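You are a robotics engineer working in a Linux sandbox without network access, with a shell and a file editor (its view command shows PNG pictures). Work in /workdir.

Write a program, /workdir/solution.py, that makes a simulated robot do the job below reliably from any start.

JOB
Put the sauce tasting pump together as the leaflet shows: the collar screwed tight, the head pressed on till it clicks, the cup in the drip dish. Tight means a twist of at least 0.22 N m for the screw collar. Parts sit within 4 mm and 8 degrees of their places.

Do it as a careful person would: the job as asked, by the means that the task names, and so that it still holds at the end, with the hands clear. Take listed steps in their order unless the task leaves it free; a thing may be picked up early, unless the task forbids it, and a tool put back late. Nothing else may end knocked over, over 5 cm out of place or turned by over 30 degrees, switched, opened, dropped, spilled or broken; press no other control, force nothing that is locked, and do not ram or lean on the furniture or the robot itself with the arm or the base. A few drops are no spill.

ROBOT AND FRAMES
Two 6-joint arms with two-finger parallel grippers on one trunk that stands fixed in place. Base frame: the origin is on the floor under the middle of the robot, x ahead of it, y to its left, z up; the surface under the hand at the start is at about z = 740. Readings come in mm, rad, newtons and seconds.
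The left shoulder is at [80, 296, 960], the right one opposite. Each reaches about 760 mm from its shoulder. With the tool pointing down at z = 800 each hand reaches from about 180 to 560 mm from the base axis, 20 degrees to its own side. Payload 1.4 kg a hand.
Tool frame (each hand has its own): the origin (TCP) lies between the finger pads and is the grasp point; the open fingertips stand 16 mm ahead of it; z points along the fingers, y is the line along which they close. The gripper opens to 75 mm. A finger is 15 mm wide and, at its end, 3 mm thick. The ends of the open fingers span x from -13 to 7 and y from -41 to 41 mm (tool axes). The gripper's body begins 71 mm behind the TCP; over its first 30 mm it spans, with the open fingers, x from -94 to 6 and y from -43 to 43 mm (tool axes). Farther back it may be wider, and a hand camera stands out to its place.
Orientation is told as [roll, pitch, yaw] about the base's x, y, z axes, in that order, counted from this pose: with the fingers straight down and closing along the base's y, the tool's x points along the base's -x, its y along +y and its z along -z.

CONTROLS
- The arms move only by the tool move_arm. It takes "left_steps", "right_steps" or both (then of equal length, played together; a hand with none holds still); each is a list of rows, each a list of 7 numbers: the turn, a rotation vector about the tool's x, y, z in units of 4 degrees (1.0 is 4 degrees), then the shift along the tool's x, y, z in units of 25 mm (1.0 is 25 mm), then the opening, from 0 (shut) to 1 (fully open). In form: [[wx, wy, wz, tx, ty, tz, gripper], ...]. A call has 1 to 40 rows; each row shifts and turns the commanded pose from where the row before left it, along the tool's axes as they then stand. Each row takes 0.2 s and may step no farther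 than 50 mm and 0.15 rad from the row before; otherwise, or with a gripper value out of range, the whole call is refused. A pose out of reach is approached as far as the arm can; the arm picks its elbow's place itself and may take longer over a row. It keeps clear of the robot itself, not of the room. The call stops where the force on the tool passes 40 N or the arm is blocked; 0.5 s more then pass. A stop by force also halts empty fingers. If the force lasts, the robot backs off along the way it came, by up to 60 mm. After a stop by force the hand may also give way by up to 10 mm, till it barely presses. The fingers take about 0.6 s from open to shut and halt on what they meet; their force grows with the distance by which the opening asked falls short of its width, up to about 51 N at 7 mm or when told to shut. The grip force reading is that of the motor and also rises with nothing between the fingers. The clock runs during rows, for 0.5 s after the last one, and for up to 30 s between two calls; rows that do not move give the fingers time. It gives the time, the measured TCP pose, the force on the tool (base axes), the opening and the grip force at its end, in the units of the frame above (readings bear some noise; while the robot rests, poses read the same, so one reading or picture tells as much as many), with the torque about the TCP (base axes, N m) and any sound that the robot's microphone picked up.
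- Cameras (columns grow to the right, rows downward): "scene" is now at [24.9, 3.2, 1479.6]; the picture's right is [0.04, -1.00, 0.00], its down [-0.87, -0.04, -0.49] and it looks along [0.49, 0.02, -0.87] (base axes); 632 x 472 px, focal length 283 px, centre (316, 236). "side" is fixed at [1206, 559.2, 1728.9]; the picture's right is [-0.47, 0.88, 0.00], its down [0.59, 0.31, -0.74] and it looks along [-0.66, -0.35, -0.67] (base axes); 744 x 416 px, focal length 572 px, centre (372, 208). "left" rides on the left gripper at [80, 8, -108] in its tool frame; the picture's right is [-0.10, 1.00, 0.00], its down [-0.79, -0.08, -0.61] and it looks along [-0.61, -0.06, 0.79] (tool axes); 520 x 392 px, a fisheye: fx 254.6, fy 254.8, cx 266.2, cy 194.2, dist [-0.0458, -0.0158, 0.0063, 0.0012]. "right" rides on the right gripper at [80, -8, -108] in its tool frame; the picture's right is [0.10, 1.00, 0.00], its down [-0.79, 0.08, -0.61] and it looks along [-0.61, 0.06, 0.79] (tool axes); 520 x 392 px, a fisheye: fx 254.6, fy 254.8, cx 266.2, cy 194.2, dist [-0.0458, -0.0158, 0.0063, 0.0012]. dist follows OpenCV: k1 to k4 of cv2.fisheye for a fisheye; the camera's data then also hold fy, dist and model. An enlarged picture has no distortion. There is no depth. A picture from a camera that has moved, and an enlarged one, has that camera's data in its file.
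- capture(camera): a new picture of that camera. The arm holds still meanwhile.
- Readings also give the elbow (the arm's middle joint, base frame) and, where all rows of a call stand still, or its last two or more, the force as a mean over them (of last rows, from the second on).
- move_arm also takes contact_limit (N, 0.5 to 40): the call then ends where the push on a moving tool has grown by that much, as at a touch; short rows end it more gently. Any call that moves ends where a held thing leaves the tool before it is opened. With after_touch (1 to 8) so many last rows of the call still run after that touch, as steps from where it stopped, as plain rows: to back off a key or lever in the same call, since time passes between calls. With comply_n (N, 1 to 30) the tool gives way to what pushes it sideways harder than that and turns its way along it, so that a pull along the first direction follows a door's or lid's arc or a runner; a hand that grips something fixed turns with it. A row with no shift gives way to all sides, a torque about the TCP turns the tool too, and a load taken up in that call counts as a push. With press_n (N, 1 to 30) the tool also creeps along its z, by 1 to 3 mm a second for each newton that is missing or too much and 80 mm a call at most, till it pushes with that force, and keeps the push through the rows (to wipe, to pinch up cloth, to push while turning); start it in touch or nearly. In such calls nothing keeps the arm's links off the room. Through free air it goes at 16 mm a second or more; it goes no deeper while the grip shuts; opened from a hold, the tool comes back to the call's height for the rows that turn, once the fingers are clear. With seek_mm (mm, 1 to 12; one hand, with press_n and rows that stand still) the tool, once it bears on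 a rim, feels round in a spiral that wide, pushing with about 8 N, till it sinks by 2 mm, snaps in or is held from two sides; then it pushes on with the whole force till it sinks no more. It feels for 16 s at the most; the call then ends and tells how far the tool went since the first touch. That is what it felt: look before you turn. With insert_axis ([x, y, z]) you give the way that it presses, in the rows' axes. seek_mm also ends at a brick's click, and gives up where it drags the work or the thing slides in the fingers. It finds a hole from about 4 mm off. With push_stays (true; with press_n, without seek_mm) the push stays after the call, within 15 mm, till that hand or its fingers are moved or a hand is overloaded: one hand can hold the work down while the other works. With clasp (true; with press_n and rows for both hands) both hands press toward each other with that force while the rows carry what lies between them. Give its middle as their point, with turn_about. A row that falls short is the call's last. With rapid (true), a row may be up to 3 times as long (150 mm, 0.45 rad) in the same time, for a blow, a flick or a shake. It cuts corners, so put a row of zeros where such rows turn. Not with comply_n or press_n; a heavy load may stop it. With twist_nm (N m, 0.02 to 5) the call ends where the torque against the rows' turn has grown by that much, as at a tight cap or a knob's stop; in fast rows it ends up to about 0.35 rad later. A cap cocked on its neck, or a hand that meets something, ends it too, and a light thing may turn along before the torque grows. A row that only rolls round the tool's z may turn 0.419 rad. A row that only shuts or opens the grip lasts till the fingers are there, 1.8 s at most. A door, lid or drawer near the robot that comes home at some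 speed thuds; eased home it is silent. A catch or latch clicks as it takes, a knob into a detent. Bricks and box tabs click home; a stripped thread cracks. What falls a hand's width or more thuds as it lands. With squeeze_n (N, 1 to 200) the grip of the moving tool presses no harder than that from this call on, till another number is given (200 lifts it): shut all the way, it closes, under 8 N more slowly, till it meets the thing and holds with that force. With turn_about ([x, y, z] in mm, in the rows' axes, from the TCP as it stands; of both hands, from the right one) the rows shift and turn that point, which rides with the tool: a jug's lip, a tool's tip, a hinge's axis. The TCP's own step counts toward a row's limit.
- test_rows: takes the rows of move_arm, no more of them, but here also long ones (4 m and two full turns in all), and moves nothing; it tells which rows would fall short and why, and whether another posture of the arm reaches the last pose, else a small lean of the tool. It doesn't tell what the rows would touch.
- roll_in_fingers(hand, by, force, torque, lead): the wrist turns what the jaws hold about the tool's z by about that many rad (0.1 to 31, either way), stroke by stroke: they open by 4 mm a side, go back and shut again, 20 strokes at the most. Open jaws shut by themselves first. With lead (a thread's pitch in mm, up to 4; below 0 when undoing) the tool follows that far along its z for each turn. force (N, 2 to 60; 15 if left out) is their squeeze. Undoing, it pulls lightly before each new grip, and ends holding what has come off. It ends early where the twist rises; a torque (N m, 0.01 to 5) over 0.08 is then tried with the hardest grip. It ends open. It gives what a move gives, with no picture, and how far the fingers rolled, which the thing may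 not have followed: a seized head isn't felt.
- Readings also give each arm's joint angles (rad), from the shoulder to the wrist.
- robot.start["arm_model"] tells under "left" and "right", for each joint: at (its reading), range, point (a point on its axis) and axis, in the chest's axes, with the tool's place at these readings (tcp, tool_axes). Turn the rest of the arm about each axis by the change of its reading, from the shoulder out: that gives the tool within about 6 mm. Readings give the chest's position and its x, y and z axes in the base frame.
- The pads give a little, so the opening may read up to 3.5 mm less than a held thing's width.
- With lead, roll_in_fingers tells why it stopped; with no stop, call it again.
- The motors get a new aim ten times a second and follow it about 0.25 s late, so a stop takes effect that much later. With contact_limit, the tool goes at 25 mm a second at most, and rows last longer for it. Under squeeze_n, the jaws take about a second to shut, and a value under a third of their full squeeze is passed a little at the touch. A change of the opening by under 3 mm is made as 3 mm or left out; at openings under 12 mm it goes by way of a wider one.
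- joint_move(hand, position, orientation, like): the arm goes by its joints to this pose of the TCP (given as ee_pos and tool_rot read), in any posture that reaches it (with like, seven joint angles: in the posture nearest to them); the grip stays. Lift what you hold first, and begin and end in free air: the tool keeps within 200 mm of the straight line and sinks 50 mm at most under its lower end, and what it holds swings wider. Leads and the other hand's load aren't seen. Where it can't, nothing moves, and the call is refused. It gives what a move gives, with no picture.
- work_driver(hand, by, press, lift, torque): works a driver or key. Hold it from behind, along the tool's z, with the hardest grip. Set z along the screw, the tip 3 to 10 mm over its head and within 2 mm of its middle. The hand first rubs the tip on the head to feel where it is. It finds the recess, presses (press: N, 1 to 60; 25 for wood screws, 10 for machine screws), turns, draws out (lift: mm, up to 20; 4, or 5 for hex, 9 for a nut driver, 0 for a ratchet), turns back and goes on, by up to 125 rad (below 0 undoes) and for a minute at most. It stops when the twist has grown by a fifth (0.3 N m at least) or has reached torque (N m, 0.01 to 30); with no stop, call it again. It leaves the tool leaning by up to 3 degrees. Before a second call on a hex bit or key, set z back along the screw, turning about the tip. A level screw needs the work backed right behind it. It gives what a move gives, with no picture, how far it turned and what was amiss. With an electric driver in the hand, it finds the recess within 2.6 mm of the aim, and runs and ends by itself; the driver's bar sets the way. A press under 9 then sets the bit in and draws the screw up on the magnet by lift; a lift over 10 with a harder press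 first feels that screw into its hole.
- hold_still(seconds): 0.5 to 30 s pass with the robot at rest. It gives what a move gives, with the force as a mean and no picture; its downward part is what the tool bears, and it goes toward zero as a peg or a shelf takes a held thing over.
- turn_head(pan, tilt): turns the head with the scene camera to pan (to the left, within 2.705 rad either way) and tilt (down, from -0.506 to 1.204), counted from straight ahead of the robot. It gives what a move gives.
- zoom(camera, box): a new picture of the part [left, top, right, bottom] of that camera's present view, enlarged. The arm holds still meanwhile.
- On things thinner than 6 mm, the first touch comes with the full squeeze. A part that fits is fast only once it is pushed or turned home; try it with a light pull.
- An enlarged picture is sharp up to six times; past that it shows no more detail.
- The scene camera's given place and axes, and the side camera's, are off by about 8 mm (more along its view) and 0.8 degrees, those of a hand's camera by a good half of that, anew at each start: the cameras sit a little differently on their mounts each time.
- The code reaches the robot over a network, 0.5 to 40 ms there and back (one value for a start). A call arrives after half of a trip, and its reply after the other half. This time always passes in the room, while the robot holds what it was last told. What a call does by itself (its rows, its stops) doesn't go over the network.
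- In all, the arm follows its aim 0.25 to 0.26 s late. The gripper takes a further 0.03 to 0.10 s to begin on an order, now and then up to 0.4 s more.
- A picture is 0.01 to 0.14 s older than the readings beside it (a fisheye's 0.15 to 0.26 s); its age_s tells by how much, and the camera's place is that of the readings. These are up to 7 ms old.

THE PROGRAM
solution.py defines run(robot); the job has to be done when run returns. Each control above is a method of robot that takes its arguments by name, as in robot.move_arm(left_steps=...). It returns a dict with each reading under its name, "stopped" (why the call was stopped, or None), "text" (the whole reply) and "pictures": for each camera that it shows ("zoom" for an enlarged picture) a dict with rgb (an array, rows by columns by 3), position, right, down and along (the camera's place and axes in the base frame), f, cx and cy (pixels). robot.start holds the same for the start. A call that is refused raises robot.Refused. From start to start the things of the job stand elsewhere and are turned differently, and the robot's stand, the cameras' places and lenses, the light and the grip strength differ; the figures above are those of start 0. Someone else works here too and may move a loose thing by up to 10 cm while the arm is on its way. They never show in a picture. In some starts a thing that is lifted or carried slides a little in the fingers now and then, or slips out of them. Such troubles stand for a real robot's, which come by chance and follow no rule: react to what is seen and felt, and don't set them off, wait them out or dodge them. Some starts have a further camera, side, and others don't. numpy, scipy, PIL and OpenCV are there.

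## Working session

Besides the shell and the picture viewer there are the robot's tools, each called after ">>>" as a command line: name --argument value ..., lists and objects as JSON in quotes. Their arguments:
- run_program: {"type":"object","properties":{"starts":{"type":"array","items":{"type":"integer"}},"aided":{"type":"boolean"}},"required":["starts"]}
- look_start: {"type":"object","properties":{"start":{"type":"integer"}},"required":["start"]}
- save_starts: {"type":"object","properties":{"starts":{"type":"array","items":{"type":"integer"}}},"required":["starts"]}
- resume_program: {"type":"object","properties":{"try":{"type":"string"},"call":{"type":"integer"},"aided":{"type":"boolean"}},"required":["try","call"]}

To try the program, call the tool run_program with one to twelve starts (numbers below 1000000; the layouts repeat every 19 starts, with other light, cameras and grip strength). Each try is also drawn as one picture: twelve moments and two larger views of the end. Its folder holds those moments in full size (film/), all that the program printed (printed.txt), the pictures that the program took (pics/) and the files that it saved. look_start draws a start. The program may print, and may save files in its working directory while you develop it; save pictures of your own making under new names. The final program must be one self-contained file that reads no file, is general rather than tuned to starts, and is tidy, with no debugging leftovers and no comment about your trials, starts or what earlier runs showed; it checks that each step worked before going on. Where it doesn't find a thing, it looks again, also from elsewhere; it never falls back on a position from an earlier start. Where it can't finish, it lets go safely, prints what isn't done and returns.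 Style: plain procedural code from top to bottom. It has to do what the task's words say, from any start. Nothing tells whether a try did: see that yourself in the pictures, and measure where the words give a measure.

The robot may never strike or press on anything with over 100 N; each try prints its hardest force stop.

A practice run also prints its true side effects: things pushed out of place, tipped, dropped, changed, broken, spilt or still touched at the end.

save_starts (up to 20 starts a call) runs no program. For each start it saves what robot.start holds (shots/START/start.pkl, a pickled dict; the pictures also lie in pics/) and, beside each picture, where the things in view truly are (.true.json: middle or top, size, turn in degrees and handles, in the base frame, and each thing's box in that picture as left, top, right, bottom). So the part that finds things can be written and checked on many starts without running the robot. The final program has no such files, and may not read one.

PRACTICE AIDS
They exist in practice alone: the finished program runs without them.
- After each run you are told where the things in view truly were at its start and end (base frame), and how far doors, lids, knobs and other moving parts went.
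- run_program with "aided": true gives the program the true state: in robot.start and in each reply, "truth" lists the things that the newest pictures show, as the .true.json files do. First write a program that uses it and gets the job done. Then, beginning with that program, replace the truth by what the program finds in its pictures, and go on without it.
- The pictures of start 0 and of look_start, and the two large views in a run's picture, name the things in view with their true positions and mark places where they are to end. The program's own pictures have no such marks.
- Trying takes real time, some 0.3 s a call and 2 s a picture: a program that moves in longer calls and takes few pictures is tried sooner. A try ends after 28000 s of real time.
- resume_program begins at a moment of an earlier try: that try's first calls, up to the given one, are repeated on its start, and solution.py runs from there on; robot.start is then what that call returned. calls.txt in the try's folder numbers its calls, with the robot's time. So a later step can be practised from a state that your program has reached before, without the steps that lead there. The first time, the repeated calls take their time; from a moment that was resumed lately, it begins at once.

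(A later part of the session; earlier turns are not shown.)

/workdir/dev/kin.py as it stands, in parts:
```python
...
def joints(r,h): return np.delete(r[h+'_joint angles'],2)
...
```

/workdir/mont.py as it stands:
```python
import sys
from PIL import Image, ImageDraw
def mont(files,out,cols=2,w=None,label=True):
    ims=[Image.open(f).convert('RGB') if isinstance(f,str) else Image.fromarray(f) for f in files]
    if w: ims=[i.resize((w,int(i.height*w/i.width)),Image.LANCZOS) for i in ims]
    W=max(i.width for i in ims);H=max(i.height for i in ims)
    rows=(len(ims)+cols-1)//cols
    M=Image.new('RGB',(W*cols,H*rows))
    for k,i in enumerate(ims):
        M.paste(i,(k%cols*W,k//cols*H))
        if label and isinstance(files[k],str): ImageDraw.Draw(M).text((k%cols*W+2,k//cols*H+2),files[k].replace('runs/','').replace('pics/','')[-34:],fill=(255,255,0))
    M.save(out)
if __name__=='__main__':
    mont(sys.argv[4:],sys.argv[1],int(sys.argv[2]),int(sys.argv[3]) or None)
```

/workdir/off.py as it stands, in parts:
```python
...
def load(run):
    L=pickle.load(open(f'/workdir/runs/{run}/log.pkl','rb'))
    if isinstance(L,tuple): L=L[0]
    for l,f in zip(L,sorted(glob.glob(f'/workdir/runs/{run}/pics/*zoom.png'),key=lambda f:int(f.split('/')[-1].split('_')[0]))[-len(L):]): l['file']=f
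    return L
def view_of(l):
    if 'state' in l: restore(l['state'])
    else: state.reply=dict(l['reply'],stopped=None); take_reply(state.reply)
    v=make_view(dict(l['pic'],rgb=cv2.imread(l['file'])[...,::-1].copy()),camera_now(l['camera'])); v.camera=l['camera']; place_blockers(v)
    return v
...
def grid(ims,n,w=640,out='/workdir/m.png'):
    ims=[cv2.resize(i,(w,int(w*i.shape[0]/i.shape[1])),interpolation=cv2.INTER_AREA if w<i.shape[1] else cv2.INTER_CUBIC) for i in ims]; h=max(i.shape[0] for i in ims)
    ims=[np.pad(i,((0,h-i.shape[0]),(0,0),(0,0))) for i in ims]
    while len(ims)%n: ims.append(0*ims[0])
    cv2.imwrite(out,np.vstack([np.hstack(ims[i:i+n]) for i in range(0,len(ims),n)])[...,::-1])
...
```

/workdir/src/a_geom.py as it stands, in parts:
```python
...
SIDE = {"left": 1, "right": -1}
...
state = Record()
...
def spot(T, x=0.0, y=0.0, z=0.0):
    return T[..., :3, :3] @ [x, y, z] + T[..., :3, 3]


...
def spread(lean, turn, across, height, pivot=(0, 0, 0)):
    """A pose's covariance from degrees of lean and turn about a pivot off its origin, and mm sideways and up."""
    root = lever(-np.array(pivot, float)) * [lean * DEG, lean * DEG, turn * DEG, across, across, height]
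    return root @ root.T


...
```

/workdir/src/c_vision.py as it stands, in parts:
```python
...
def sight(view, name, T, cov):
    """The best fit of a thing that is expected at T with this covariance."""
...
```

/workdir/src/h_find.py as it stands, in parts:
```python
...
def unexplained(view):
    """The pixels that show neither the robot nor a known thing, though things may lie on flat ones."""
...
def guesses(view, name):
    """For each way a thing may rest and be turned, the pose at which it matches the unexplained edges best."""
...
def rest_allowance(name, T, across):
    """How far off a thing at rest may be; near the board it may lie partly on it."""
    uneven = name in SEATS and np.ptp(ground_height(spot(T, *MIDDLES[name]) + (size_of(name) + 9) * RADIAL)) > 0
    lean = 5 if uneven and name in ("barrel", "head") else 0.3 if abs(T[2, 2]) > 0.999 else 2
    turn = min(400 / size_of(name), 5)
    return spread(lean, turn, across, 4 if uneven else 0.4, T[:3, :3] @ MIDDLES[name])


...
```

```bash
cd /workdir; cat src/j_screw.py src/k_job.py src/z_debug.py src/y_dev.py; cat sum.sh ed.py off.py /tmp/show.py /tmp/plan19.py
```

```text
# ---------------------------------------------------------------- screwing the collar down

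SCREWED_DOWN = 93.7
TIGHT = 0.42
WRIST_STIFFNESS = 0.17


def best_stroke():
    """A hand and its poses about the collar, a degree apart, for the longest easy clockwise stroke."""
    best, collar = Record(score=-np.inf), shift(*spot(pose_of("collar")))
    for hand in SIDE:
        for tilt in np.arange(-45, 60, 7.5):
            grasps = spin("z", -np.arange(360) * DEG) @ shift(z=9) @ spin("y", tilt * DEG) @ DOWN @ shift(4, 0, -8)
            easy = awkwardness(hand, collar @ grasps[::5], (-4, 20), 72, obstacles()) < 0.8
            runs = [np.cumprod(np.roll(easy, -k)).sum() for k in range(len(easy))]
            length = min(5 * max(runs) - 5, 180)
            if length > 30 and length - 1.5 * abs(tilt) > best.score:
                grasps = np.roll(grasps, -5 * np.argmax(runs), 0)[:length + 1]
                best = Record(score=length - 1.5 * abs(tilt), hand=hand, grasps=grasps)
    if best.score == -np.inf:
        raise Trouble("no hand can turn the collar")
    return best.hand, best.grasps


def follow(hand, tools):
    play(hand, links(hand, as_read(hand, solve_joints(hand, tools)))[-1])


def twist(hand):
    """The clockwise twist on the tool in N m, by the torque reading and by the give of the wrist."""
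    return np.array([state.reply[hand + "_wrist_torque"][2], -WRIST_STIFFNESS * lag(hand)[2] / DEG])


def thread_left():
    return spot(pose_of("collar"))[2] - seat_of("jar")[2, 3] - SCREWED_DOWN


def turn_stroke(hand, tools, idle):
    """Turns the held collar through these poses. Returns True once the twist is TIGHT over that of idle turning."""
    done, step = 0, 5
    while done < len(tools) - 1:
        ahead = np.arange(done, min(done + step, len(tools) - 1), 6) + 6
        ahead = np.minimum(ahead, min(done + step, len(tools) - 1))
        follow(hand, tools[ahead])
        done, extra = ahead[-1], twist(hand) - np.median(idle, 0)
        TRACE.append(f"{done}:{extra[0]:.2f}/{extra[1]:.2f}")
        if extra.mean() > TIGHT and extra.min() > 0.8 * TIGHT:
            return True
        if state.width[hand] < 48.5:
            raise Trouble("the fingers slid off the collar")
        if extra.mean() < 0.12:
            idle.append(twist(hand))
        step = 2 if extra.mean() > 0.12 else 30 if thread_left() > 4.5 else 5
    return False


def screw_collar():
    """Turns the collar down stroke by stroke till it is tight."""
    hand, grasps = best_stroke()
    idle = [np.full(2, 0.08)]
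    travel(OTHER[hand], PARKED)
    set_fingers(hand, 75)
    travel(hand, solve_joints(hand, shift(*spot(pose_of("collar"), z=20)) @ grasps[0]), 15)
    for _ in range(1600 // len(grasps)):
        reach(hand, shift(*spot(pose_of("collar"))) @ grasps[0], 1.5)
        view = photograph(hand, spot(pose_of("collar")), 60)
        recognise(view, "jar", spread(0.2, 1, 0.5, 0.05))
        if not recognise(view, "collar", spread(0.3, 0.1, 0.7, 1.2)):
            raise Trouble("the collar is not on the jar")
        tools = shift(*spot(pose_of("collar"))) @ grasps
        reach(hand, tools[0])
        set_fingers(hand, 0, 40)
        TRACE.clear()
        tight = turn_stroke(hand, shift(z=-3) @ tools, idle)
        note("left", thread_left(), " ".join(TRACE[-12:]))
        relax(hand)
        set_fingers(hand, 75)
        if tight:
            withdraw(hand, 50)
            for name in ("jar", "barrel", "piston", "collar"):
                loosen(name, nudge_allowance(name, 1.5))
            if not inspect("collar") or thread_left() > 3:
                raise Trouble("the collar binds before it is down")
            note("thread left", thread_left())
            return
        follow(hand, tools[::-6])
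    raise Trouble("the collar does not get tight")


# ---------------------------------------------------------------- the job

def recover():
    """After a mishap: takes the push out of the arms, lifts a part that is still held, and frees the empty hands."""
    for name, hand in list(state.held.items()):
        with suppress(Trouble):
            relax(hand)
            if name in state.fitted:
                let_go(name)
            elif still_held(name):
                lift_clear(name)
            else:
                fell_on_seat = over_seat(name)
                forget(name)
                if fell_on_seat:
                    assume(name, seat_of(name), spread(3, 3, 3, 5))
    for hand in SIDE:
        if hand not in state.held.values():
            with suppress(Trouble):
                relax(hand)
                if state.grip[hand] == 0:
                    set_fingers(hand, max(state.width[hand] + RELEASE, 14))
                if norm(joints_now(hand) - PARKED) > 0.2:
                    withdraw(hand, 50)


def insist(step, *arguments, tries=3):
    """Carries out a step, and again after a mishap."""
    for tries_left in reversed(range(tries)):
        try:
            return step(*arguments)
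        except Trouble as trouble:
            note("TROUBLE", trouble)
            if not tries_left:
                raise
            recover()


def install(name):
    """Gets a part from wherever it is into its seat, and sees that it sits there."""
    state.tries += 1
    if name in state.held and state.tries % 3 == 0:
        set_down(name, np.vstack([turned_copies(name, place) for place in free_places(name)[:400]]))
    if name in state.held or not (over_seat(name) and is_seated(name)):
        if name not in state.held:
            fetch(name)
        fit_part(name)
        if not is_seated(name):
            raise Trouble(f"the {name} does not sit right")
    state.fitted.append(name)
    state.tries = 0
    if name in ("jar", "barrel", "dish", "cup"):
        settle_upright(name, seat_of(name)[2, 3])


def begin(robot):
    state.robot, state.lenses = robot, robot.start["pictures"]
    state.known, state.doubt = {}, np.zeros((SLOTS["leaflet"][-1] + 1,) * 2)
    state.joints, state.width, state.aim, state.grip = {}, {}, {}, {hand: 1.0 for hand in SIDE}
    state.held, state.finder, state.fitted, state.failed, state.clicks, state.tries = {}, {}, [], [], 0, 0
    for hand in SIDE:
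        assume(hand, ERROR_MEANS.copy(), np.diag(ERROR_SIZES ** 2))
    take_reply(robot.start)


STEPS = [("the look round", survey),
         ("the jar in the stand", install, "jar"),
         ("the barrel in the jar", install, "barrel"),
         ("the ball in the barrel", install, "ball"),
         ("the spring in the barrel", install, "spring"),
         ("the barrel in the middle of the jar", straighten, "barrel"),
         ("the piston in the barrel", install, "piston"),
         ("the barrel in the middle under the collar", straighten, "barrel"),
         ("the collar on the jar", install, "collar"),
         ("the collar screwed tight", screw_collar),
         ("the head clicked on", install, "head"),
         ("the dish in its frame", install, "dish"),
         ("the cup in the dish", install, "cup"),
         ("the spout over the cup", straighten, "head"),
         ("the cup in the middle of the dish", straighten, "cup")]


import pickle, time, traceback
np.set_printoptions(precision=2, suppress=True, linewidth=170)
LOG = []
NAMES = {"square pump jar": "jar", "pump barrel": "barrel", "valve ball": "ball", "pump spring": "spring", "pump piston": "piston",
         "screw collar": "collar", "pump head": "head", "drip dish": "dish", "tasting cup": "cup", "pump stand": "stand",
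         "drying board": "board", "pump leaflet": "leaflet"}
def truth_pose(t):
    n = NAMES[t["name"]]; c = np.array(t["centre"]); yaw = t["yaw"] * DEG; tilt = t["tilt"] * DEG
    if n == "stand": return shift(c[0], c[1], 740) @ spin("z", yaw + 90 * DEG) @ shift(33)
    if n == "board": return shift(c[0], c[1], 740) @ spin("z", yaw + 90 * DEG)
    if n == "leaflet": return shift(c[0], c[1], 740) @ spin("z", yaw + 90 * DEG) @ shift(-92)
    if n == "ball": return shift(*c)
    if n == "head": return shift(*c) @ spin("z", yaw - 90 * DEG) @ shift(-28.3, 0, -16)
    if tilt > 0.8: return shift(*c) @ spin("z", yaw - 90 * DEG) @ spin("y", tilt) @ shift(z=-t["size"][2] / 2)
    return shift(*c) @ spin("z", yaw) @ shift(z=-t["size"][2] / 2)
def draw(view, items, scale=1, gamma=0.8):
    im = cv2.resize((255 * (view.rgb / 255.) ** gamma).astype(np.uint8), None, fx=scale, fy=scale, interpolation=cv2.INTER_CUBIC)
    for name, T, *col in items:
        for u in project(view, carry(T, visible_edges(view, name, T)[0])):
            cv2.circle(im, tuple(int(round(((a + .5) * scale - .5) * 16)) for a in u), 13, col[0] if col else (255, 0, 255), -1, cv2.LINE_AA, 4)
    return im
import copy
def snapshot():
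    d={k:copy.deepcopy(v) for k,v in vars(state).items() if k not in("robot","reply","lenses","hold")}; d["hold"]=Record(width=getattr(state,"hold",Record(width=0)).width)
    d["reply"]={a:b for a,b in state.reply.items() if a not in("pictures","truth")}; d["doubt"]=d["doubt"].astype(np.float64)
    return d
def restore(d):
    for k,v in d.items(): setattr(state,k,copy.deepcopy(v))
VERBOSE=True
def report(view,name,T,cov,fit):
    m=motion_between(T,fit.T); m[3:]=spot(fit.T,*MIDDLES.get(name,(0,0,0)))-spot(T,*MIDDLES.get(name,(0,0,0)))
    if LOG: LOG[-1].setdefault("fits",[]).append((name,T,fit.T,fit.quality))
    if VERBOSE: out(f"      #{len(LOG)-1} {view.camera[0]} {name} q{fit.quality:.2f} sh{fit.share:.2f} s{surprise(T,cov,fit.T):.0f} d{np.round(m[:3]/DEG,1)}{np.round(m[3:],1)}")
class Spy:
    def __init__(self, robot): self.r = robot; self.start = robot.start; self.Refused = robot.Refused; self.calls = 0; self.truth = {NAMES[t['name']]: t for t in robot.start.get('truth', []) if t['name'] in NAMES}
    def __getattr__(self, name):
        def f(**k):
            r = getattr(self.r, name)(**k); self.calls += 1
            for t in r.get("truth", []):
                if t["name"] in NAMES: self.truth[NAMES[t["name"]]] = t
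            if name == "zoom":
                p = r["pictures"]["zoom"]
                LOG.append(dict(camera=k["camera"], call=self.calls, pic={a: b for a, b in p.items() if a != "rgb"}, truth=r.get("truth"), state=snapshot()))
            elif r.get("stopped") or "out of reach" in r["text"] or "heard" in r["text"]:
                out("   !!", self.calls, name, r.get("stopped"), [l for l in r["text"].split("\n") if "reach" in l or "heard" in l])
            return r
        return f
MARKS=[]
OUT=[]
def out(*a): OUT.append(" ".join(map(str,a)))
def note(*a):
    if a[0] in("TROUBLE","gone"): print("   ",state.robot.calls if hasattr(state,"robot") else "",*a)
    out("   ",*[round(float(x),2) if isinstance(x,(float,np.floating)) else x for x in a])
def mark(label):
    MARKS.append(dict(label=label,call=state.robot.calls,t=state.reply["t"],state=snapshot(),lenses={c:{**l,"rgb":np.zeros(l["rgb"].shape[:2]+(0,))} for c,l in state.lenses.items()},truth=dict(state.robot.truth)))
    out(f"== {label} at call {state.robot.calls} t {state.reply['t']:.0f}")
def resume(robot):
    import glob
    for f in sorted(glob.glob("/workdir/runs/*/marks.pkl"))[::-1]:
        for m in pickle.load(open(f,"rb")):
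            if abs(m["t"]-robot.start["t"])<1.5 and norm(np.subtract(m["state"]["reply"]["left_ee_pos"],robot.start["left_ee_pos"]))<1.5 and norm(np.subtract(m["state"]["reply"]["right_ee_pos"],robot.start["right_ee_pos"]))<1.5:
                restore(m["state"]); state.robot=robot; state.lenses=m["lenses"]; robot.calls=m["call"]; robot.truth={**m["truth"],**robot.truth}; take_reply(dict(robot.start,stopped=None))
                out("resumed",f,m["label"]); return m["label"]
    raise SystemExit(f"no mark for t={robot.start['t']}")
def save():
    open("out.txt","w").write("\n".join(OUT)+"\n"); pickle.dump(LOG, open("log.pkl", "wb")); pickle.dump(MARKS, open("marks.pkl", "wb"))
def against_truth():
    out("   off truth:",{n:np.round(middle_of(n)-spot(truth_pose(t),*MIDDLES[n])).tolist() for n,t in state.robot.truth.items() if n in state.known and n!="leaflet"})
def resume_log(robot, run):
    l=[l for l in pickle.load(open(f"/workdir/runs/{run}/log.pkl","rb")) if l["state"]["reply"]["t"]<=robot.start["t"]+.01][-1]
    restore(l["state"]); state.robot=robot; state.lenses=pickle.load(open("/workdir/runs/018_start0/marks.pkl","rb"))[0]["lenses"]; state.aim={}; take_reply(dict(robot.start,stopped=None))
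TRACE=[]
def run(robot):
    robot=Spy(robot); first=0; t0=time.time(); k=0
    try:
        if robot.start["t"]>0: first=int(resume(robot).split()[0])
        else: begin(robot)
        for k,(label,step,*arguments) in list(enumerate(STEPS))[first:]:
            mark(f"{k} {label}")
            insist(step,*arguments,tries=8 if step is install else 3)
            if k==0: against_truth()
            elif arguments: out("    truth",{n:(t["centre"],t["tilt"],t["yaw"]) for n,t in robot.truth.items() if n in(arguments[0],SEATS[arguments[0]].on)})
            save()
        park(); print("ALL DONE")
    except Exception: print("FAILED at",STEPS[k][0],traceback.format_exc().split("\n")[-2]); out(traceback.format_exc())
    mark("99 end"); save(); print("calls",robot.calls,"pics",len(LOG),"real",round(time.time()-t0),"cpu",round(time.process_time()))
for d in "$@"; do echo "### $d"; grep -vE "^      #|^    off |located .* scene|  File|\^\^|goal cost|width|grasp off|fit: lag" runs/$d/out.txt | sed 's/  */ /g; s/\[ /[/g; s/ at call / @/' | awk '/^==/{printf "\n"} {printf "%s |",substr($0,1,170)}'; echo; done
def sub(f,a,b,n=1):
    p='/workdir/src/'+f+'.py'; s=open(p).read()
    assert s.count(a)>=1,(f,a)
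    assert n!=1 or s.count(a)==1,(f,a,s.count(a))
    open(p,'w').write(s.replace(a,b))
def between(f,a,b,new):
    p='/workdir/src/'+f+'.py'; s=open(p).read(); i=s.index(a); j=s.index(b,i+1) if b else len(s)
    open(p,'w').write(s[:i]+new+s[j:])
import glob,sys,json
for f in sorted(glob.glob('/workdir/src/[a-x]_*.py'))+['/workdir/src/z_debug.py']: exec(compile(open(f).read(),f,'exec'))
sys.path.insert(0,'/workdir')
from mont import mont
def blank():
    state.known={h:ERROR_MEANS.copy() for h in SIDE}; state.held={}; state.doubt=np.zeros((148,148)); state.grip={h:1. for h in SIDE}; state.width={h:75. for h in SIDE}; state.joints={h:PARKED.copy() for h in SIDE}; state.aim={}; state.finder={}; state.fitted=[]; state.failed=[]; state.clicks=0; state.tries=0
def layout(k):
    blank(); t=json.load(open('/workdir/truth19.json'))[str(k)]
    for n,x in t.items():
        if n in NAMES: state.known[NAMES[n]]=truth_pose(x)
    if 'stand' not in state.known: state.known['stand']=shift(*{1:(391,-50),16:(541,0)}[k],740)
    if 'leaflet' not in state.known: state.known['leaflet']=state.known['stand']@shift(75,230)
def load(run):
    L=pickle.load(open(f'/workdir/runs/{run}/log.pkl','rb'))
    if isinstance(L,tuple): L=L[0]
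    for l,f in zip(L,sorted(glob.glob(f'/workdir/runs/{run}/pics/*zoom.png'),key=lambda f:int(f.split('/')[-1].split('_')[0]))[-len(L):]): l['file']=f
    return L
def view_of(l):
    if 'state' in l: restore(l['state'])
    else: state.reply=dict(l['reply'],stopped=None); take_reply(state.reply)
    v=make_view(dict(l['pic'],rgb=cv2.imread(l['file'])[...,::-1].copy()),camera_now(l['camera'])); v.camera=l['camera']; place_blockers(v)
    return v
def truths(L):
    return {NAMES[t['name']]:t for l in L for t in (l['truth'] or []) if t['name'] in NAMES}
def grid(ims,n,w=640,out='/workdir/m.png'):
    ims=[cv2.resize(i,(w,int(w*i.shape[0]/i.shape[1])),interpolation=cv2.INTER_AREA if w<i.shape[1] else cv2.INTER_CUBIC) for i in ims]; h=max(i.shape[0] for i in ims)
    ims=[np.pad(i,((0,h-i.shape[0]),(0,0),(0,0))) for i in ims]
    while len(ims)%n: ims.append(0*ims[0])
    cv2.imwrite(out,np.vstack([np.hstack(ims[i:i+n]) for i in range(0,len(ims),n)])[...,::-1])
def crop(v,items,p,r,S=3):
    im=draw(v,items,S,0.7); u=project(v,p)*S; h=int(r*v.f/norm(p-spot(v.T))*S)
    im=np.pad(im,((h,h),(h,h),(0,0))); u=np.clip(u.astype(int)+h,h,np.array(im.shape[1::-1])-h)
    return im[u[1]-h:u[1]+h,u[0]-h:u[0]+h].copy()
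def old_views(run):
    L=load(run); blank(); p=L[0]['pic']; assume('scene',axes(p['position'],p['right'],p['along']),spread(.6,.6,6,8))
    return L,[view_of(l) for l in L[:11]]
def topmap(c,r=170,S=1.5,extra=()):
    im=np.full((int(2*r*S),int(2*r*S),3),255,np.uint8)
    px=lambda p:np.stack([(c[1]+r-p[...,1])*S,(c[0]+r-p[...,0])*S],-1).astype(np.int32)
    for T,half,corner in obstacles():
        P=carry(T,np.vstack([ring(z,*half[:2],corner,0,0)[::4] for z in(-half[2],half[2])]))
        cv2.polylines(im,[cv2.convexHull(px(P))],True,(int(min(255,(P[:,2].max()-740)*3)),0,0),1)
    for b in extra: cv2.circle(im,tuple(px(b[:3]).tolist()),int(b[3]*S),(0,160,0),1)
    return im
exec(open('/workdir/off.py').read())
L=load(sys.argv[1]); ims=[]
for k in map(int,sys.argv[4:]):
    v=view_of(L[k]); im=draw(v,[(n,F) for n,T,F,q in L[k].get('fits',[])] if sys.argv[3]!='raw' else [],1,0.7)
    cv2.putText(im,str(k),(4,22),0,0.8,(255,255,0),2); ims.append(im)
n=int(sys.argv[2]); grid(ims,n,min(640,1600//n))
exec(open('/workdir/off.py').read())
for k in range(int(sys.argv[1]),19,2):
    layout(k); o=[]; t0=time.time()
    for n in SEATS:
        if n not in state.known: continue
        if len(sys.argv)<3 or n in sys.argv:
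            try:
                b,d=plan_carry(n); st=state.known[n]
                tilt=lambda T:int(np.degrees(np.arccos(-T[2,2]))*np.sign(-T[2,0]))
                o.append(f"{n[:4]} {'' if d else 'VIA '}{b.hand[0]}{b.hold.width:.0f} {b.cost:.2f} {tilt(st@b.grasp)}/{tilt(b.goal@b.grasp)}")
            except Trouble: o.append(n+' NONE')
        state.known[n]=seat_of(n)
    print(k,'|'.join(o),round(time.time()-t0))
```

View /workdir/start0/pics/000_scene.png

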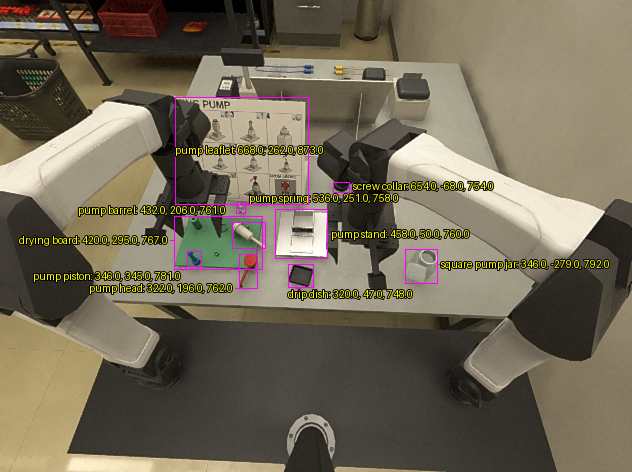

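```bash
cd /workdir; head -60 runs/027_start0/out.txt | cut -c1-170; echo; head -40 runs/027_start4/out.txt | cut -c1-170; ls runs | tail -20
```

```text
== 0 the look round at call 0 t 0
    located leaflet 0.67 scene [625.45 273.36 872.  ] [0. 0. 1.]
      #7 s leaflet q0.75 sh1.00 s5 d[ 0.6 -0.1 -0. ][ 20.3   0.5 -18.3]
    located board 0.74 scene [409.88 304.69 748.  ] [0. 0. 1.]
      #11 s board q0.68 sh1.00 s2 d[-0.1  0.7 -2.7][-1.4  0.9 -3.3]
    TROUBLE the stand is nowhere to be seen
    located stand 0.62 scene [446.88  60.4  755.  ] [0. 0. 1.]
      #17 s stand q0.89 sh1.00 s7 d[0.3 0.2 2.2][ 14.6   1.2 -28.6]
    located piston 0.88 scene [340.85 357.46 781.  ] [0. 0. 1.]
      #26 s piston q0.86 sh1.00 s0 d[0.2 0.1 0. ][ 0.1 -0.   0.4]
    located barrel 0.79 scene [429.3  216.32 761.5 ] [0.99 0.   0.16]
      #27 s barrel q0.82 sh1.00 s1 d[ 0.5 -0.3 -0. ][-4.9 -1.8  6.2]
    located spring 0.61 scene [524.88 257.95 758.  ] [0. 0. 1.]
      #28 s spring q0.62 sh1.00 s0 d[-0.1  0.1  0.1][ 7.4  5.  -0.1]
    located ball 0.71 scene [288.3  404.53 746.  ] [0. 0. 1.]
      #29 s ball q0.63 sh1.00 s0 d[ 0. -0.  0.][ 0.1  1.  -0.1]
      #30 l left q0.74 sh0.69 s0 d[ 0.1 -0.2  0.1][-1.2  0.9  2.4]
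      #31 l stand q0.90 sh1.00 s2 d[-0.3 -2.  -2.2][  9.7 -16.8  -7.9]
      #32 l left q0.80 sh0.55 s0 d[-0.   0.1  0. ][ 0.1  0.  -0.1]
      #33 l stand q0.91 sh1.00 s1 d[-0.7  0.  -0.2][-1.6  0.7  0.6]
      #34 l stand q0.85 sh1.00 s1 d[0.3 0.2 0.1][ 1.2 -0.8  1.1]
      #35 l stand q0.84 sh0.99 s3 d[-0.5 -0.5  0.2][-2.5 -1.9 -2.6]
      #36 l stand q0.85 sh1.00 s0 d[-0.1  0.1 -0. ][ 0.3 -0.6 -1. ]
      #37 r right q0.78 sh0.67 s1 d[-0.2 -0.1  0. ][-3.1  4.5  7.3]
      #38 r stand q0.91 sh1.00 s1 d[ 0.   1.9 -0.8][  0.8  -6.  -12.4]
      #39 r right q0.80 sh0.55 s0 d[-0.2 -0.   0.1][ 0.1 -0.1 -0.2]
      #40 r stand q0.92 sh1.00 s2 d[0.2 0.4 0.1][-0.  -2.8  3.4]
      #41 r stand q0.84 sh1.00 s3 d[ 0.5 -0.1  0.3][1.6 1.8 3.8]
      #42 r stand q0.82 sh1.00 s3 d[ 0.1  0.4 -0.4][ 1.7  1.  -1.8]
      #43 r stand q0.82 sh0.99 s1 d[-0.3  0.2 -0.1][-1.3  0.3  0.5]
   off truth: {'barrel': [-10.0, 8.0, 2.0], 'ball': [-13.0, 8.0, -0.0], 'spring': [-9.0, 11.0, 0.0], 'piston': [-10.0, 9.0, -0.0], 'board': [-11.0, 10.0, -0.0], 'stand': 
== 1 the jar in the stand at call 92 t 106
      #45 s barrel q0.75 sh1.00 s0 d[0.1 0.  0. ][-0.6 -0.3  1.1]
      #45 s ball q0.64 sh1.00 s0 d[-0. -0. -0.][ 0.7  0.3 -0.1]
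      #45 s spring q0.56 sh1.00 s0 d[-0. -0. -0.][-0.4  0.3  0. ]
      #45 s piston q0.84 sh0.88 s0 d[ 0.1 -0.  -0. ][ 0.2  0.3 -0.5]
    located dish 0.86 right [312.87  51.29 748.  ] [0. 0. 1.]
      #55 r dish q0.58 sh0.56 s0 d[-0.1 -0.4 -2. ][ 0.   0.7 -0.4]
    located cup 0.49 right [ 252.12 -244.    758.7 ] [0.98 0.   0.19]
      #56 r cup q0.68 sh1.00 s5 d[ 4.5  4.5 -2.9][-0.8 -0.8  0. ]
    located head 0.81 left [307.77 203.44 756.  ] [0. 0. 1.]
      #58 l head q0.78 sh1.00 s0 d[-2.6 -3.1 -1.6][ 1.  -1.7  1.6]
    located jar 0.79 right [ 345.26 -276.57  792.  ] [0. 0. 1.]
      #60 r jar q0.75 sh1.00 s2 d[-0.6  0.8  3.3][-0.4  0.8  0.1]
    located collar 0.88 right [651.75 -56.9  754.  ] [0. 0. 1.]
      #63 r collar q0.74 sh1.00 s1 d[-0.3  0.5  2. ][-2.6 -0.5  0. ]
    plan right True 0.07 56 36.32
      #64 r jar q0.68 sh1.00 s1 d[-0.3 -0.3  0.6][3.2 0.2 1.7]
      #65 r jar q0.80 sh1.00 s1 d[-0.   0.1  0.3][0.4 1.2 0.6]
      #66 r jar q0.74 sh1.00 s1 d[ 0.  -0.   0.1][0.6 0.4 0.8]
    take: missing 0.27 lag [ 0.05 -0.05 -0.61]
      #67 r jar q0.65 sh1.00 s0 d[-0.1  0.1 -0. ][ 0.5 -0.7  0.3]
    width 55.4 force 30.5
    grasp off [-0.02  0.06  0.05 -0.37 -1.75 -0.29]
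      #68 r jar q0.67 sh0.93 s0 d[0.2 0.1 0.1][-0.4 -0.8  0.6]
    goal cost 0.0
      #69 r jar q0.71 sh0.94 s0 d[0.1 0.2 0.4][ 0.3  0.1 -0.3]
      #70 r stand q0.71 sh0.46 s3 d[0.  0.6 0.1][-1.2 -0.   2. ]
      #70 r jar q0.71 sh0.51 s1 d[-0.1  0.6 -0.3][-0.8 -0.1  1.2]
      #71 l stand q0.62 sh0.53 s2 d[-0.2  0.7 -0.2][-0.9 -1.3  0.2]

== 0 the look round at call 0 t 0
    located leaflet 0.79 scene [649.86 123.63 872.  ] [0. 0. 1.]
      #7 s leaflet q0.77 sh1.00 s2 d[ 0.6 -1.  -0.4][ 0.6 -0.1 -0.3]
    located stand 0.81 scene [463.73 -92.72 755.  ] [0. 0. 1.]
      #9 s stand q0.90 sh1.00 s5 d[ 0.1  0.1 -3.5][ 6.2 -1.5 -9.3]
    located board 0.8 scene [386.02 131.06 748.  ] [0. 0. 1.]
      #11 s board q0.74 sh1.00 s1 d[-0.1  0.2  4.4][-0.4 -1.1 -0.3]
    located head 0.84 scene [343.03  99.72 764.  ] [0. 0. 1.]
      #20 s head q0.75 sh1.00 s2 d[-1.6  0.4  8.3][0.6 2.4 1.8]
    located piston 0.9 scene [351.76 290.24 773.  ] [0. 0. 1.]
      #21 s piston q0.90 sh1.00 s0 d[ 0.1  0.1 -0.1][-0.4 -0.2  0.1]
    located barrel 0.73 scene [454.91 370.23 753.5 ] [0.99 0.   0.16]
      #22 s barrel q0.77 sh1.00 s0 d[ 0.7 -0.9  0.3][-0.8  0.4  1.4]
    located ball 0.63 scene [312.38 217.96 754.  ] [0. 0. 1.]
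      #23 s ball q0.63 sh1.00 s0 d[-0. -0. -0.][ 0.5 -0.2 -0.3]
      #24 l left q0.77 sh0.68 s2 d[-0.2 -0.2  0.3][-6.5 -3.1  4.9]
      #25 l stand q0.80 sh1.00 s1 d[-1.3  1.1  0.8][ -8.8 -14.4  -0.9]
      #26 l left q0.78 sh0.56 s0 d[-0.  -0.2 -0.1][ 0.   0.  -0.1]
      #27 l stand q0.89 sh1.00 s3 d[-0.8 -0.3 -0.5][ 1.   0.9 -3.3]
      #28 l stand q0.84 sh1.00 s1 d[-0.3 -0.1 -0.5][ 0.9 -0.3  0. ]
      #29 l stand q0.84 sh1.00 s5 d[-0.7 -1.   0.4][ 1.8  1.  -1.7]
      #30 l stand q0.84 sh1.00 s2 d[-0.4  0.1 -0.3][-0.2 -0.7 -0.7]
      #31 r right q0.88 sh0.59 s5 d[-0.6 -0.4 -0. ][-5.9 -3.  14.5]
      #32 r stand q0.86 sh1.00 s2 d[ 1.9  1.8 -2.9][-3.3 -0.1 -6.4]
      #33 r right q0.79 sh0.56 s1 d[-0.2 -0.2  0.3][-0.2 -0.   0.1]
      #34 r stand q0.89 sh1.00 s2 d[ 0.3  0.4 -0.2][-2.  -3.2 -0.3]
      #35 r stand q0.83 sh1.00 s1 d[0.3 0.3 0.1][-1.1  1.2  0.7]
      #36 r stand q0.81 sh1.00 s2 d[-0.4  0.2 -0.6][ 2.4 -2.8 -2.2]
      #37 r stand q0.80 sh1.00 s1 d[-0.  -0.   0.1][-0.8  1.9  0.2]
   off truth: {'barrel': [-6.0, 8.0, 1.0], 'ball': [-3.0, 6.0, -0.0], 'piston': [-4.0, 8.0, 0.0], 'head': [-3.0, 5.0, 0.0], 'board': [-3.0, 6.0, -0.0], 'stand': [0.0, 5.0
== 1 the jar in the stand at call 78 t 93
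      #39 s barrel q0.73 sh1.00 s0 d[ 0.1 -0.1  0.2][-0.1  0.1  0.1]
      #39 s ball q0.82 sh1.00 s0 d[-0. -0.  0.][ 0.   0.2 -0.2]
      #39 s piston q0.89 sh1.00 s0 d[ 0. -0. -0.][ 0.2  0.2 -0.5]
      #39 s head q0.86 sh1.00 s0 d[0.1 0.1 0.1][ 0.1 -0.1  0.2]
    located collar 0.88 right [ 301.81 -108.84  754.  ] [0. 0. 1.]
      #49 r collar q0.60 sh0.74 s0 d[0.  0.1 0.8][ 1.1 -0.3  1.6]
    located jar 0.73 right [ 383.21 -281.01  792.  ] [0. 0. 1.]
      #50 r jar q0.67 sh0.87 s2 d[-0.5  0.1  5.1][-2.1 -2.6  1.5]
    located spring 0.56 right [294.93 -46.44 758.  ] [0. 0. 1.]
011_start29
012_start0
012_start19
013_start0
014_start0
015_start0
016_start0
017_start0
018_start0
019_start0
020_start0
021_start0
022_start0
023_start0
024_start0
025_start0
026_start0
026_start2
027_start0
027_start4
```

```bash
cd /workdir; head -12 runs/026_start0/out.txt | cut -c1-170; head -8 runs/026_start2/out.txt | cut -c1-170; python /tmp/show.py 027_start0 4 fit 0 1 2 3 4 5 6 7 8 9 10 11 12 13 14 15; python - <<'E'
exec(open('/workdir/off.py').read())
L=load('027_start0')
for k in range(20): print(k,L[k]['call'],L[k]['camera'],[n for n in L[k]['state']['known']],np.round(L[k]['state']['known']['scene'][:3,3],1), np.round(L[k]['pic']['position'],1))
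E
```

```text
== 0 the look round at call 0 t 0
    located leaflet 0.68 scene [627.15 267.56 872.  ] [0. 0. 1.]
      #0 s leaflet q0.79 sh1.00 s5 d[ 0.9 -0.   1.3][ 21.1   7.8 -16.6]
      #1 s leaflet q0.79 sh1.00 s1 d[0.3 0.  0.2][ 3.2  1.3 -3.1]
    located stand 0.79 scene [455.33  52.72 755.  ] [0. 0. 1.]
      #2 s stand q0.77 sh1.00 s4 d[0.1 0.4 8.1][ 3.   2.6 -2.7]
      #3 s stand q0.90 sh1.00 s10 d[ 0.  -0.2 -0.2][ 4.3  1.4 -7.7]
    located board 0.75 scene [414.71 299.81 748.  ] [0. 0. 1.]
      #4 s board q0.75 sh1.00 s7 d[-0.   0.5 -9.8][ 0.9  0.2 -0.8]
      #5 s board q0.67 sh1.00 s1 d[-0.3  0.2 -0.2][-0.6 -0.3  0.4]
    located head 0.77 scene [319.4  200.81 756.  ] [0. 0. 1.]
      #13 s head q0.76 sh1.00 s0 d[-1.  -3.8  1.7][0.8 0.9 1.1]
== 0 the look round at call 0 t 0
    located leaflet 0.81 scene [554.25 300.77 872.  ] [0. 0. 1.]
      #0 s leaflet q0.81 sh0.99 s3 d[ 1.2 -0.5 -1.8][-6.  -6.5  7.6]
      #1 s leaflet q0.81 sh1.00 s0 d[ 0.3 -0.1 -0. ][-0.4 -0.3  0.6]
    located stand 0.78 scene [357.27  51.62 755.  ] [0. 0. 1.]
      #2 s stand q0.77 sh1.00 s7 d[ 0.1  0.2 12. ][ 3.5 -3.2 -3.3]
      #3 s stand q0.91 sh1.00 s7 d[-0.1 -0.4 -0.1][ 3.   1.1 -6.9]
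    located board 0.55 scene [243.1  278.34 748.  ] [0. 0. 1.]
0 5 scene ['left', 'right', 'scene'] [  25.6    0.  1480.2] [  25.6    0.  1480.2]
1 6 scene ['left', 'right', 'scene'] [  25.6    0.  1480.2] [  25.6    0.  1480.2]
2 7 scene ['left', 'right', 'scene'] [  25.6    0.  1480.2] [  25.6    0.  1480.2]
3 8 scene ['left', 'right', 'scene'] [  25.6    0.  1480.2] [  25.6    0.  1480.2]
4 9 scene ['left', 'right', 'scene'] [  25.6    0.  1480.2] [  25.6    0.  1480.2]
5 10 scene ['left', 'right', 'scene'] [  25.6    0.  1480.2] [  25.6    0.  1480.2]
6 13 scene ['left', 'right', 'scene'] [  29.3   23.3 1487.8] [  29.3   23.3 1487.8]
7 14 scene ['left', 'right', 'scene', 'leaflet'] [  29.3   23.3 1487.8] [  29.3   23.3 1487.8]
8 15 scene ['left', 'right', 'scene', 'leaflet'] [  24.9   23.7 1503. ] [  29.3   23.3 1487.8]
9 16 scene ['left', 'right', 'scene', 'leaflet'] [  24.9   23.7 1503. ] [  29.3   23.3 1487.8]
10 17 scene ['left', 'right', 'scene', 'leaflet'] [  24.9   23.7 1503. ] [  29.3   23.3 1487.8]
11 18 scene ['left', 'right', 'scene', 'leaflet', 'board'] [  24.9   23.7 1503. ] [  29.3   23.3 1487.8]
12 21 scene ['left', 'right', 'scene', 'leaflet', 'board'] [  15.   -18.9 1473.4] [  15.   -18.9 1473.4]
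13 22 scene ['left', 'right', 'scene', 'leaflet', 'board'] [  15.   -18.9 1473.4] [  15.   -18.9 1473.4]
14 27 scene ['left', 'right', 'scene', 'leaflet', 'board'] [  25.6   -0.1 1480.1] [  25.6   -0.1 1480.1]
15 28 scene ['left', 'right', 'scene', 'leaflet', 'board'] [  25.6   -0.1 1480.1] [  25.6   -0.1 1480.2]
16 31 scene ['left', 'right', 'scene', 'leaflet', 'board'] [  29.3   23.4 1487.9] [  29.3   23.4 1487.9]
17 32 scene ['left', 'right', 'scene', 'leaflet', 'board', 'stand'] [  29.3   23.4 1487.9] [  29.3   23.4 1487.9]
18 33 scene ['left', 'right', 'scene', 'leaflet', 'board', 'stand'] [  25.5   23.7 1508.7] [  29.3   23.4 1487.9]
19 34 scene ['left', 'right', 'scene', 'leaflet', 'board', 'stand'] [  25.5   23.7 1508.7] [  29.3   23.4 1487.9]
```

View /workdir/m.png

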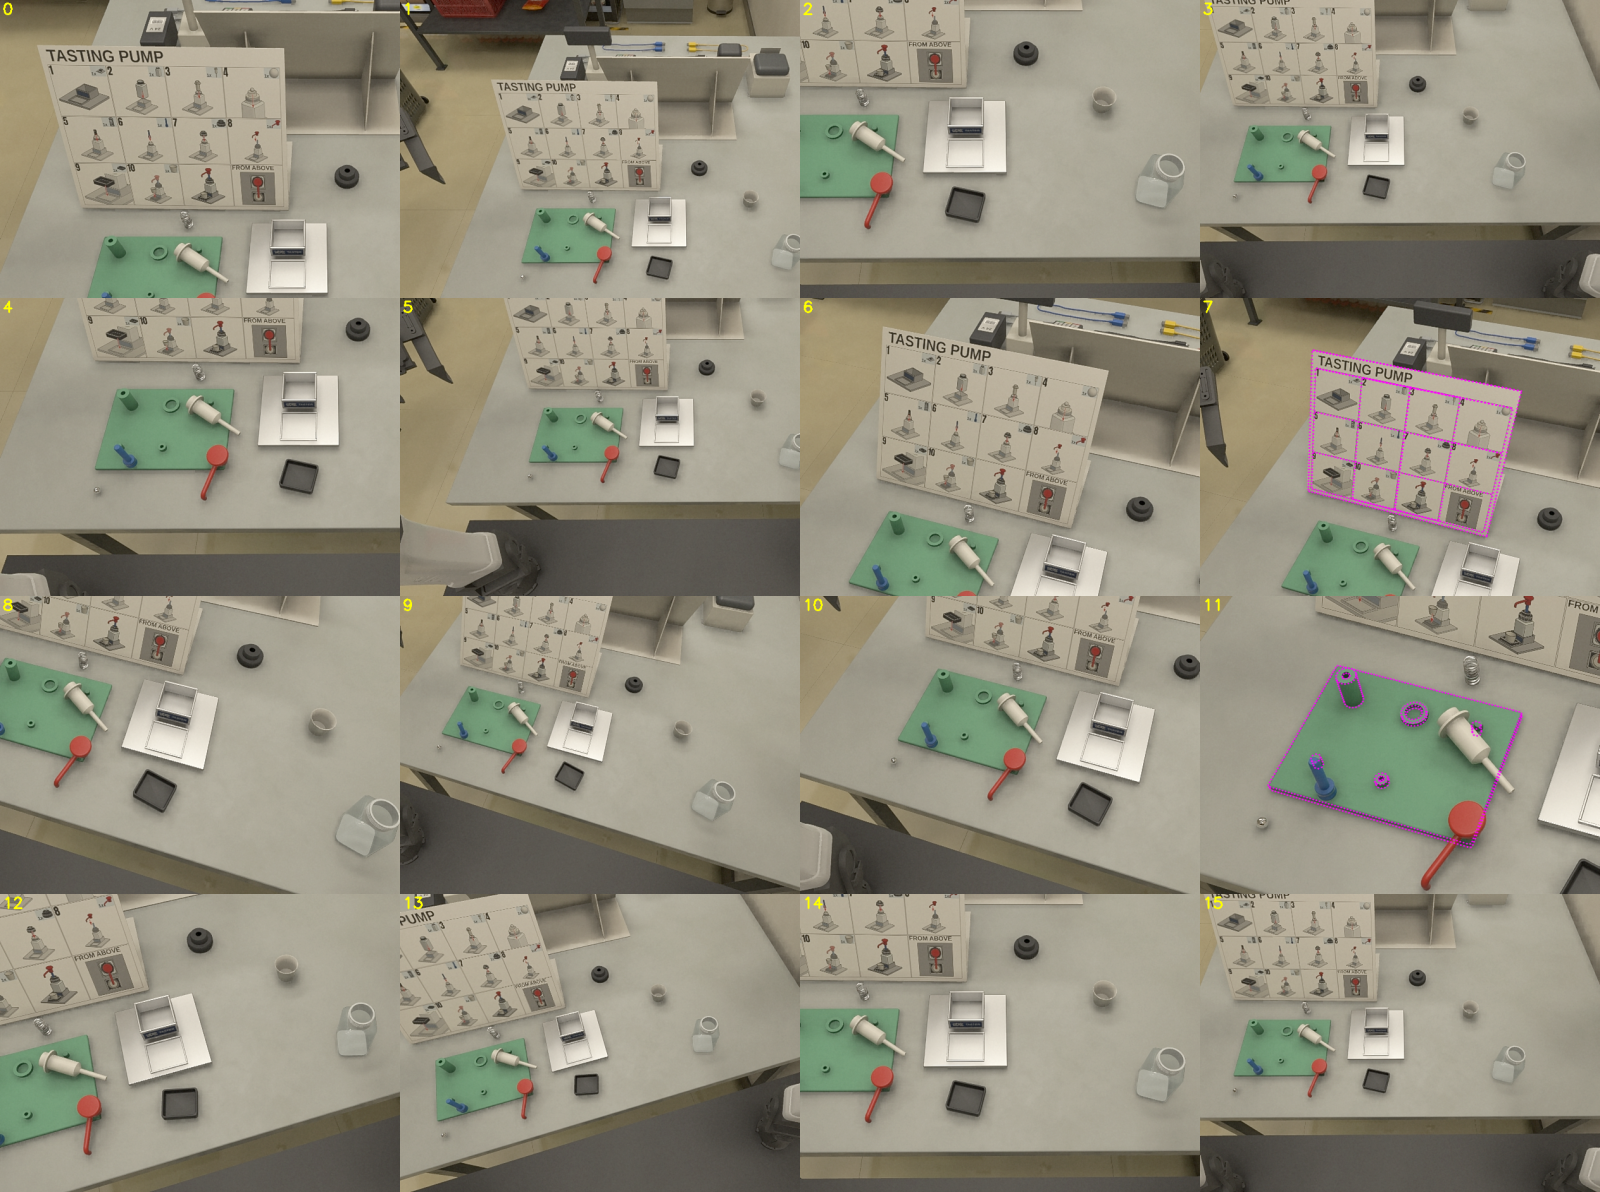

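```bash
cd /workdir; cat > /tmp/a.py <<'E'
exec(open('/workdir/off.py').read())
L=load('027_start0')
for k,name in((0,'leaflet'),(2,'stand'),(4,'board'),(8,'stand')):
    v=view_of(L[k]); t0=time.time()
    G=sorted(guesses(v,name),key=lambda g:-g.score)
    print(name,len(G),time.time()-t0)
    for g in G[:5]:
        fit=sight(v,name,g.T,rest_allowance(name,g.T,3)+spread(.7,0,0,4))
        c=rest_allowance(name,g.T,3)+spread(.7,0,0,4); ray=spot(g.T)-spot(v.T); c[3:,3:]+=0.025**2*np.outer(ray,ray)
        f2=sight(v,name,g.T,c)
        print(round(g.score,2),spot(g.T).round(),round(np.degrees(np.arctan2(g.T[1,0],g.T[0,0]))),round(fit.quality,2),round(f2.quality,2),spot(f2.T).round())
E
python /tmp/a.py
```

```text
leaflet 44 0.2818889617919922
0.45 [1000.  198.  740.] -45 0.1 0.09 [1006.  200.  736.]
0.45 [998. 191. 740.] -43 0.1 0.11 [972. 184. 763.]
0.45 [992. 187. 740.] -34 0.11 0.11 [968. 183. 756.]
0.45 [985. 153. 740.] -24 0.1 0.11 [970. 150. 751.]
0.45 [989. 189. 740.] -41 0.08 0.11 [968. 183. 763.]
stand 0 0.03178238868713379
board 0 0.030092716217041016
stand 22 0.17373943328857422
0.34 [429. 369. 740.] -14 0.07 0.07 [432. 373. 738.]
0.33 [440. 373. 740.] 0 0.11 0.15 [430. 365. 754.]
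0.33 [440. 372. 740.] -1 0.12 0.15 [426. 362. 761.]
0.33 [438. 395. 740.] 25 0.08 0.09 [441. 396. 735.]
0.33 [495. 295. 740.] -35 0.09 0.1 [496. 293. 742.]
```

```bash
cd /workdir; cat > /tmp/a.py <<'E'
exec(open('/workdir/off.py').read())
L=load('027_start0'); ims=[]
for k,name in((0,'leaflet'),(2,'stand'),(4,'board'),(8,'stand')):
    v=view_of(L[k]); free=unexplained(v)
    im=v.rgb.copy(); im[free==0]//=3; ims.append(im); print(free.mean(), {h:state.joints[h].round(2) for h in SIDE})
grid(ims,2,500)
E
python /tmp/a.py
```

```text
0.09777274190087965 {'left': array([-0.49, -0.11,  1.55,  1.19,  1.57,  0.  ]), 'right': array([-0.5 , -0.1 ,  1.55,  1.2 ,  1.58,  0.  ])}
0.0 {'left': array([-0.49, -0.11,  1.55,  1.19,  1.57,  0.  ]), 'right': array([-0.5 , -0.1 ,  1.55,  1.2 ,  1.58,  0.  ])}
0.0 {'left': array([-0.49, -0.11,  1.55,  1.19,  1.57,  0.  ]), 'right': array([-0.5 , -0.1 ,  1.55,  1.2 ,  1.58,  0.  ])}
0.09291863334048488 {'left': array([-0.49, -0.1 ,  1.55,  1.19,  1.57,  0.  ]), 'right': array([-0.5 , -0.1 ,  1.55,  1.2 ,  1.57,  0.  ])}
```

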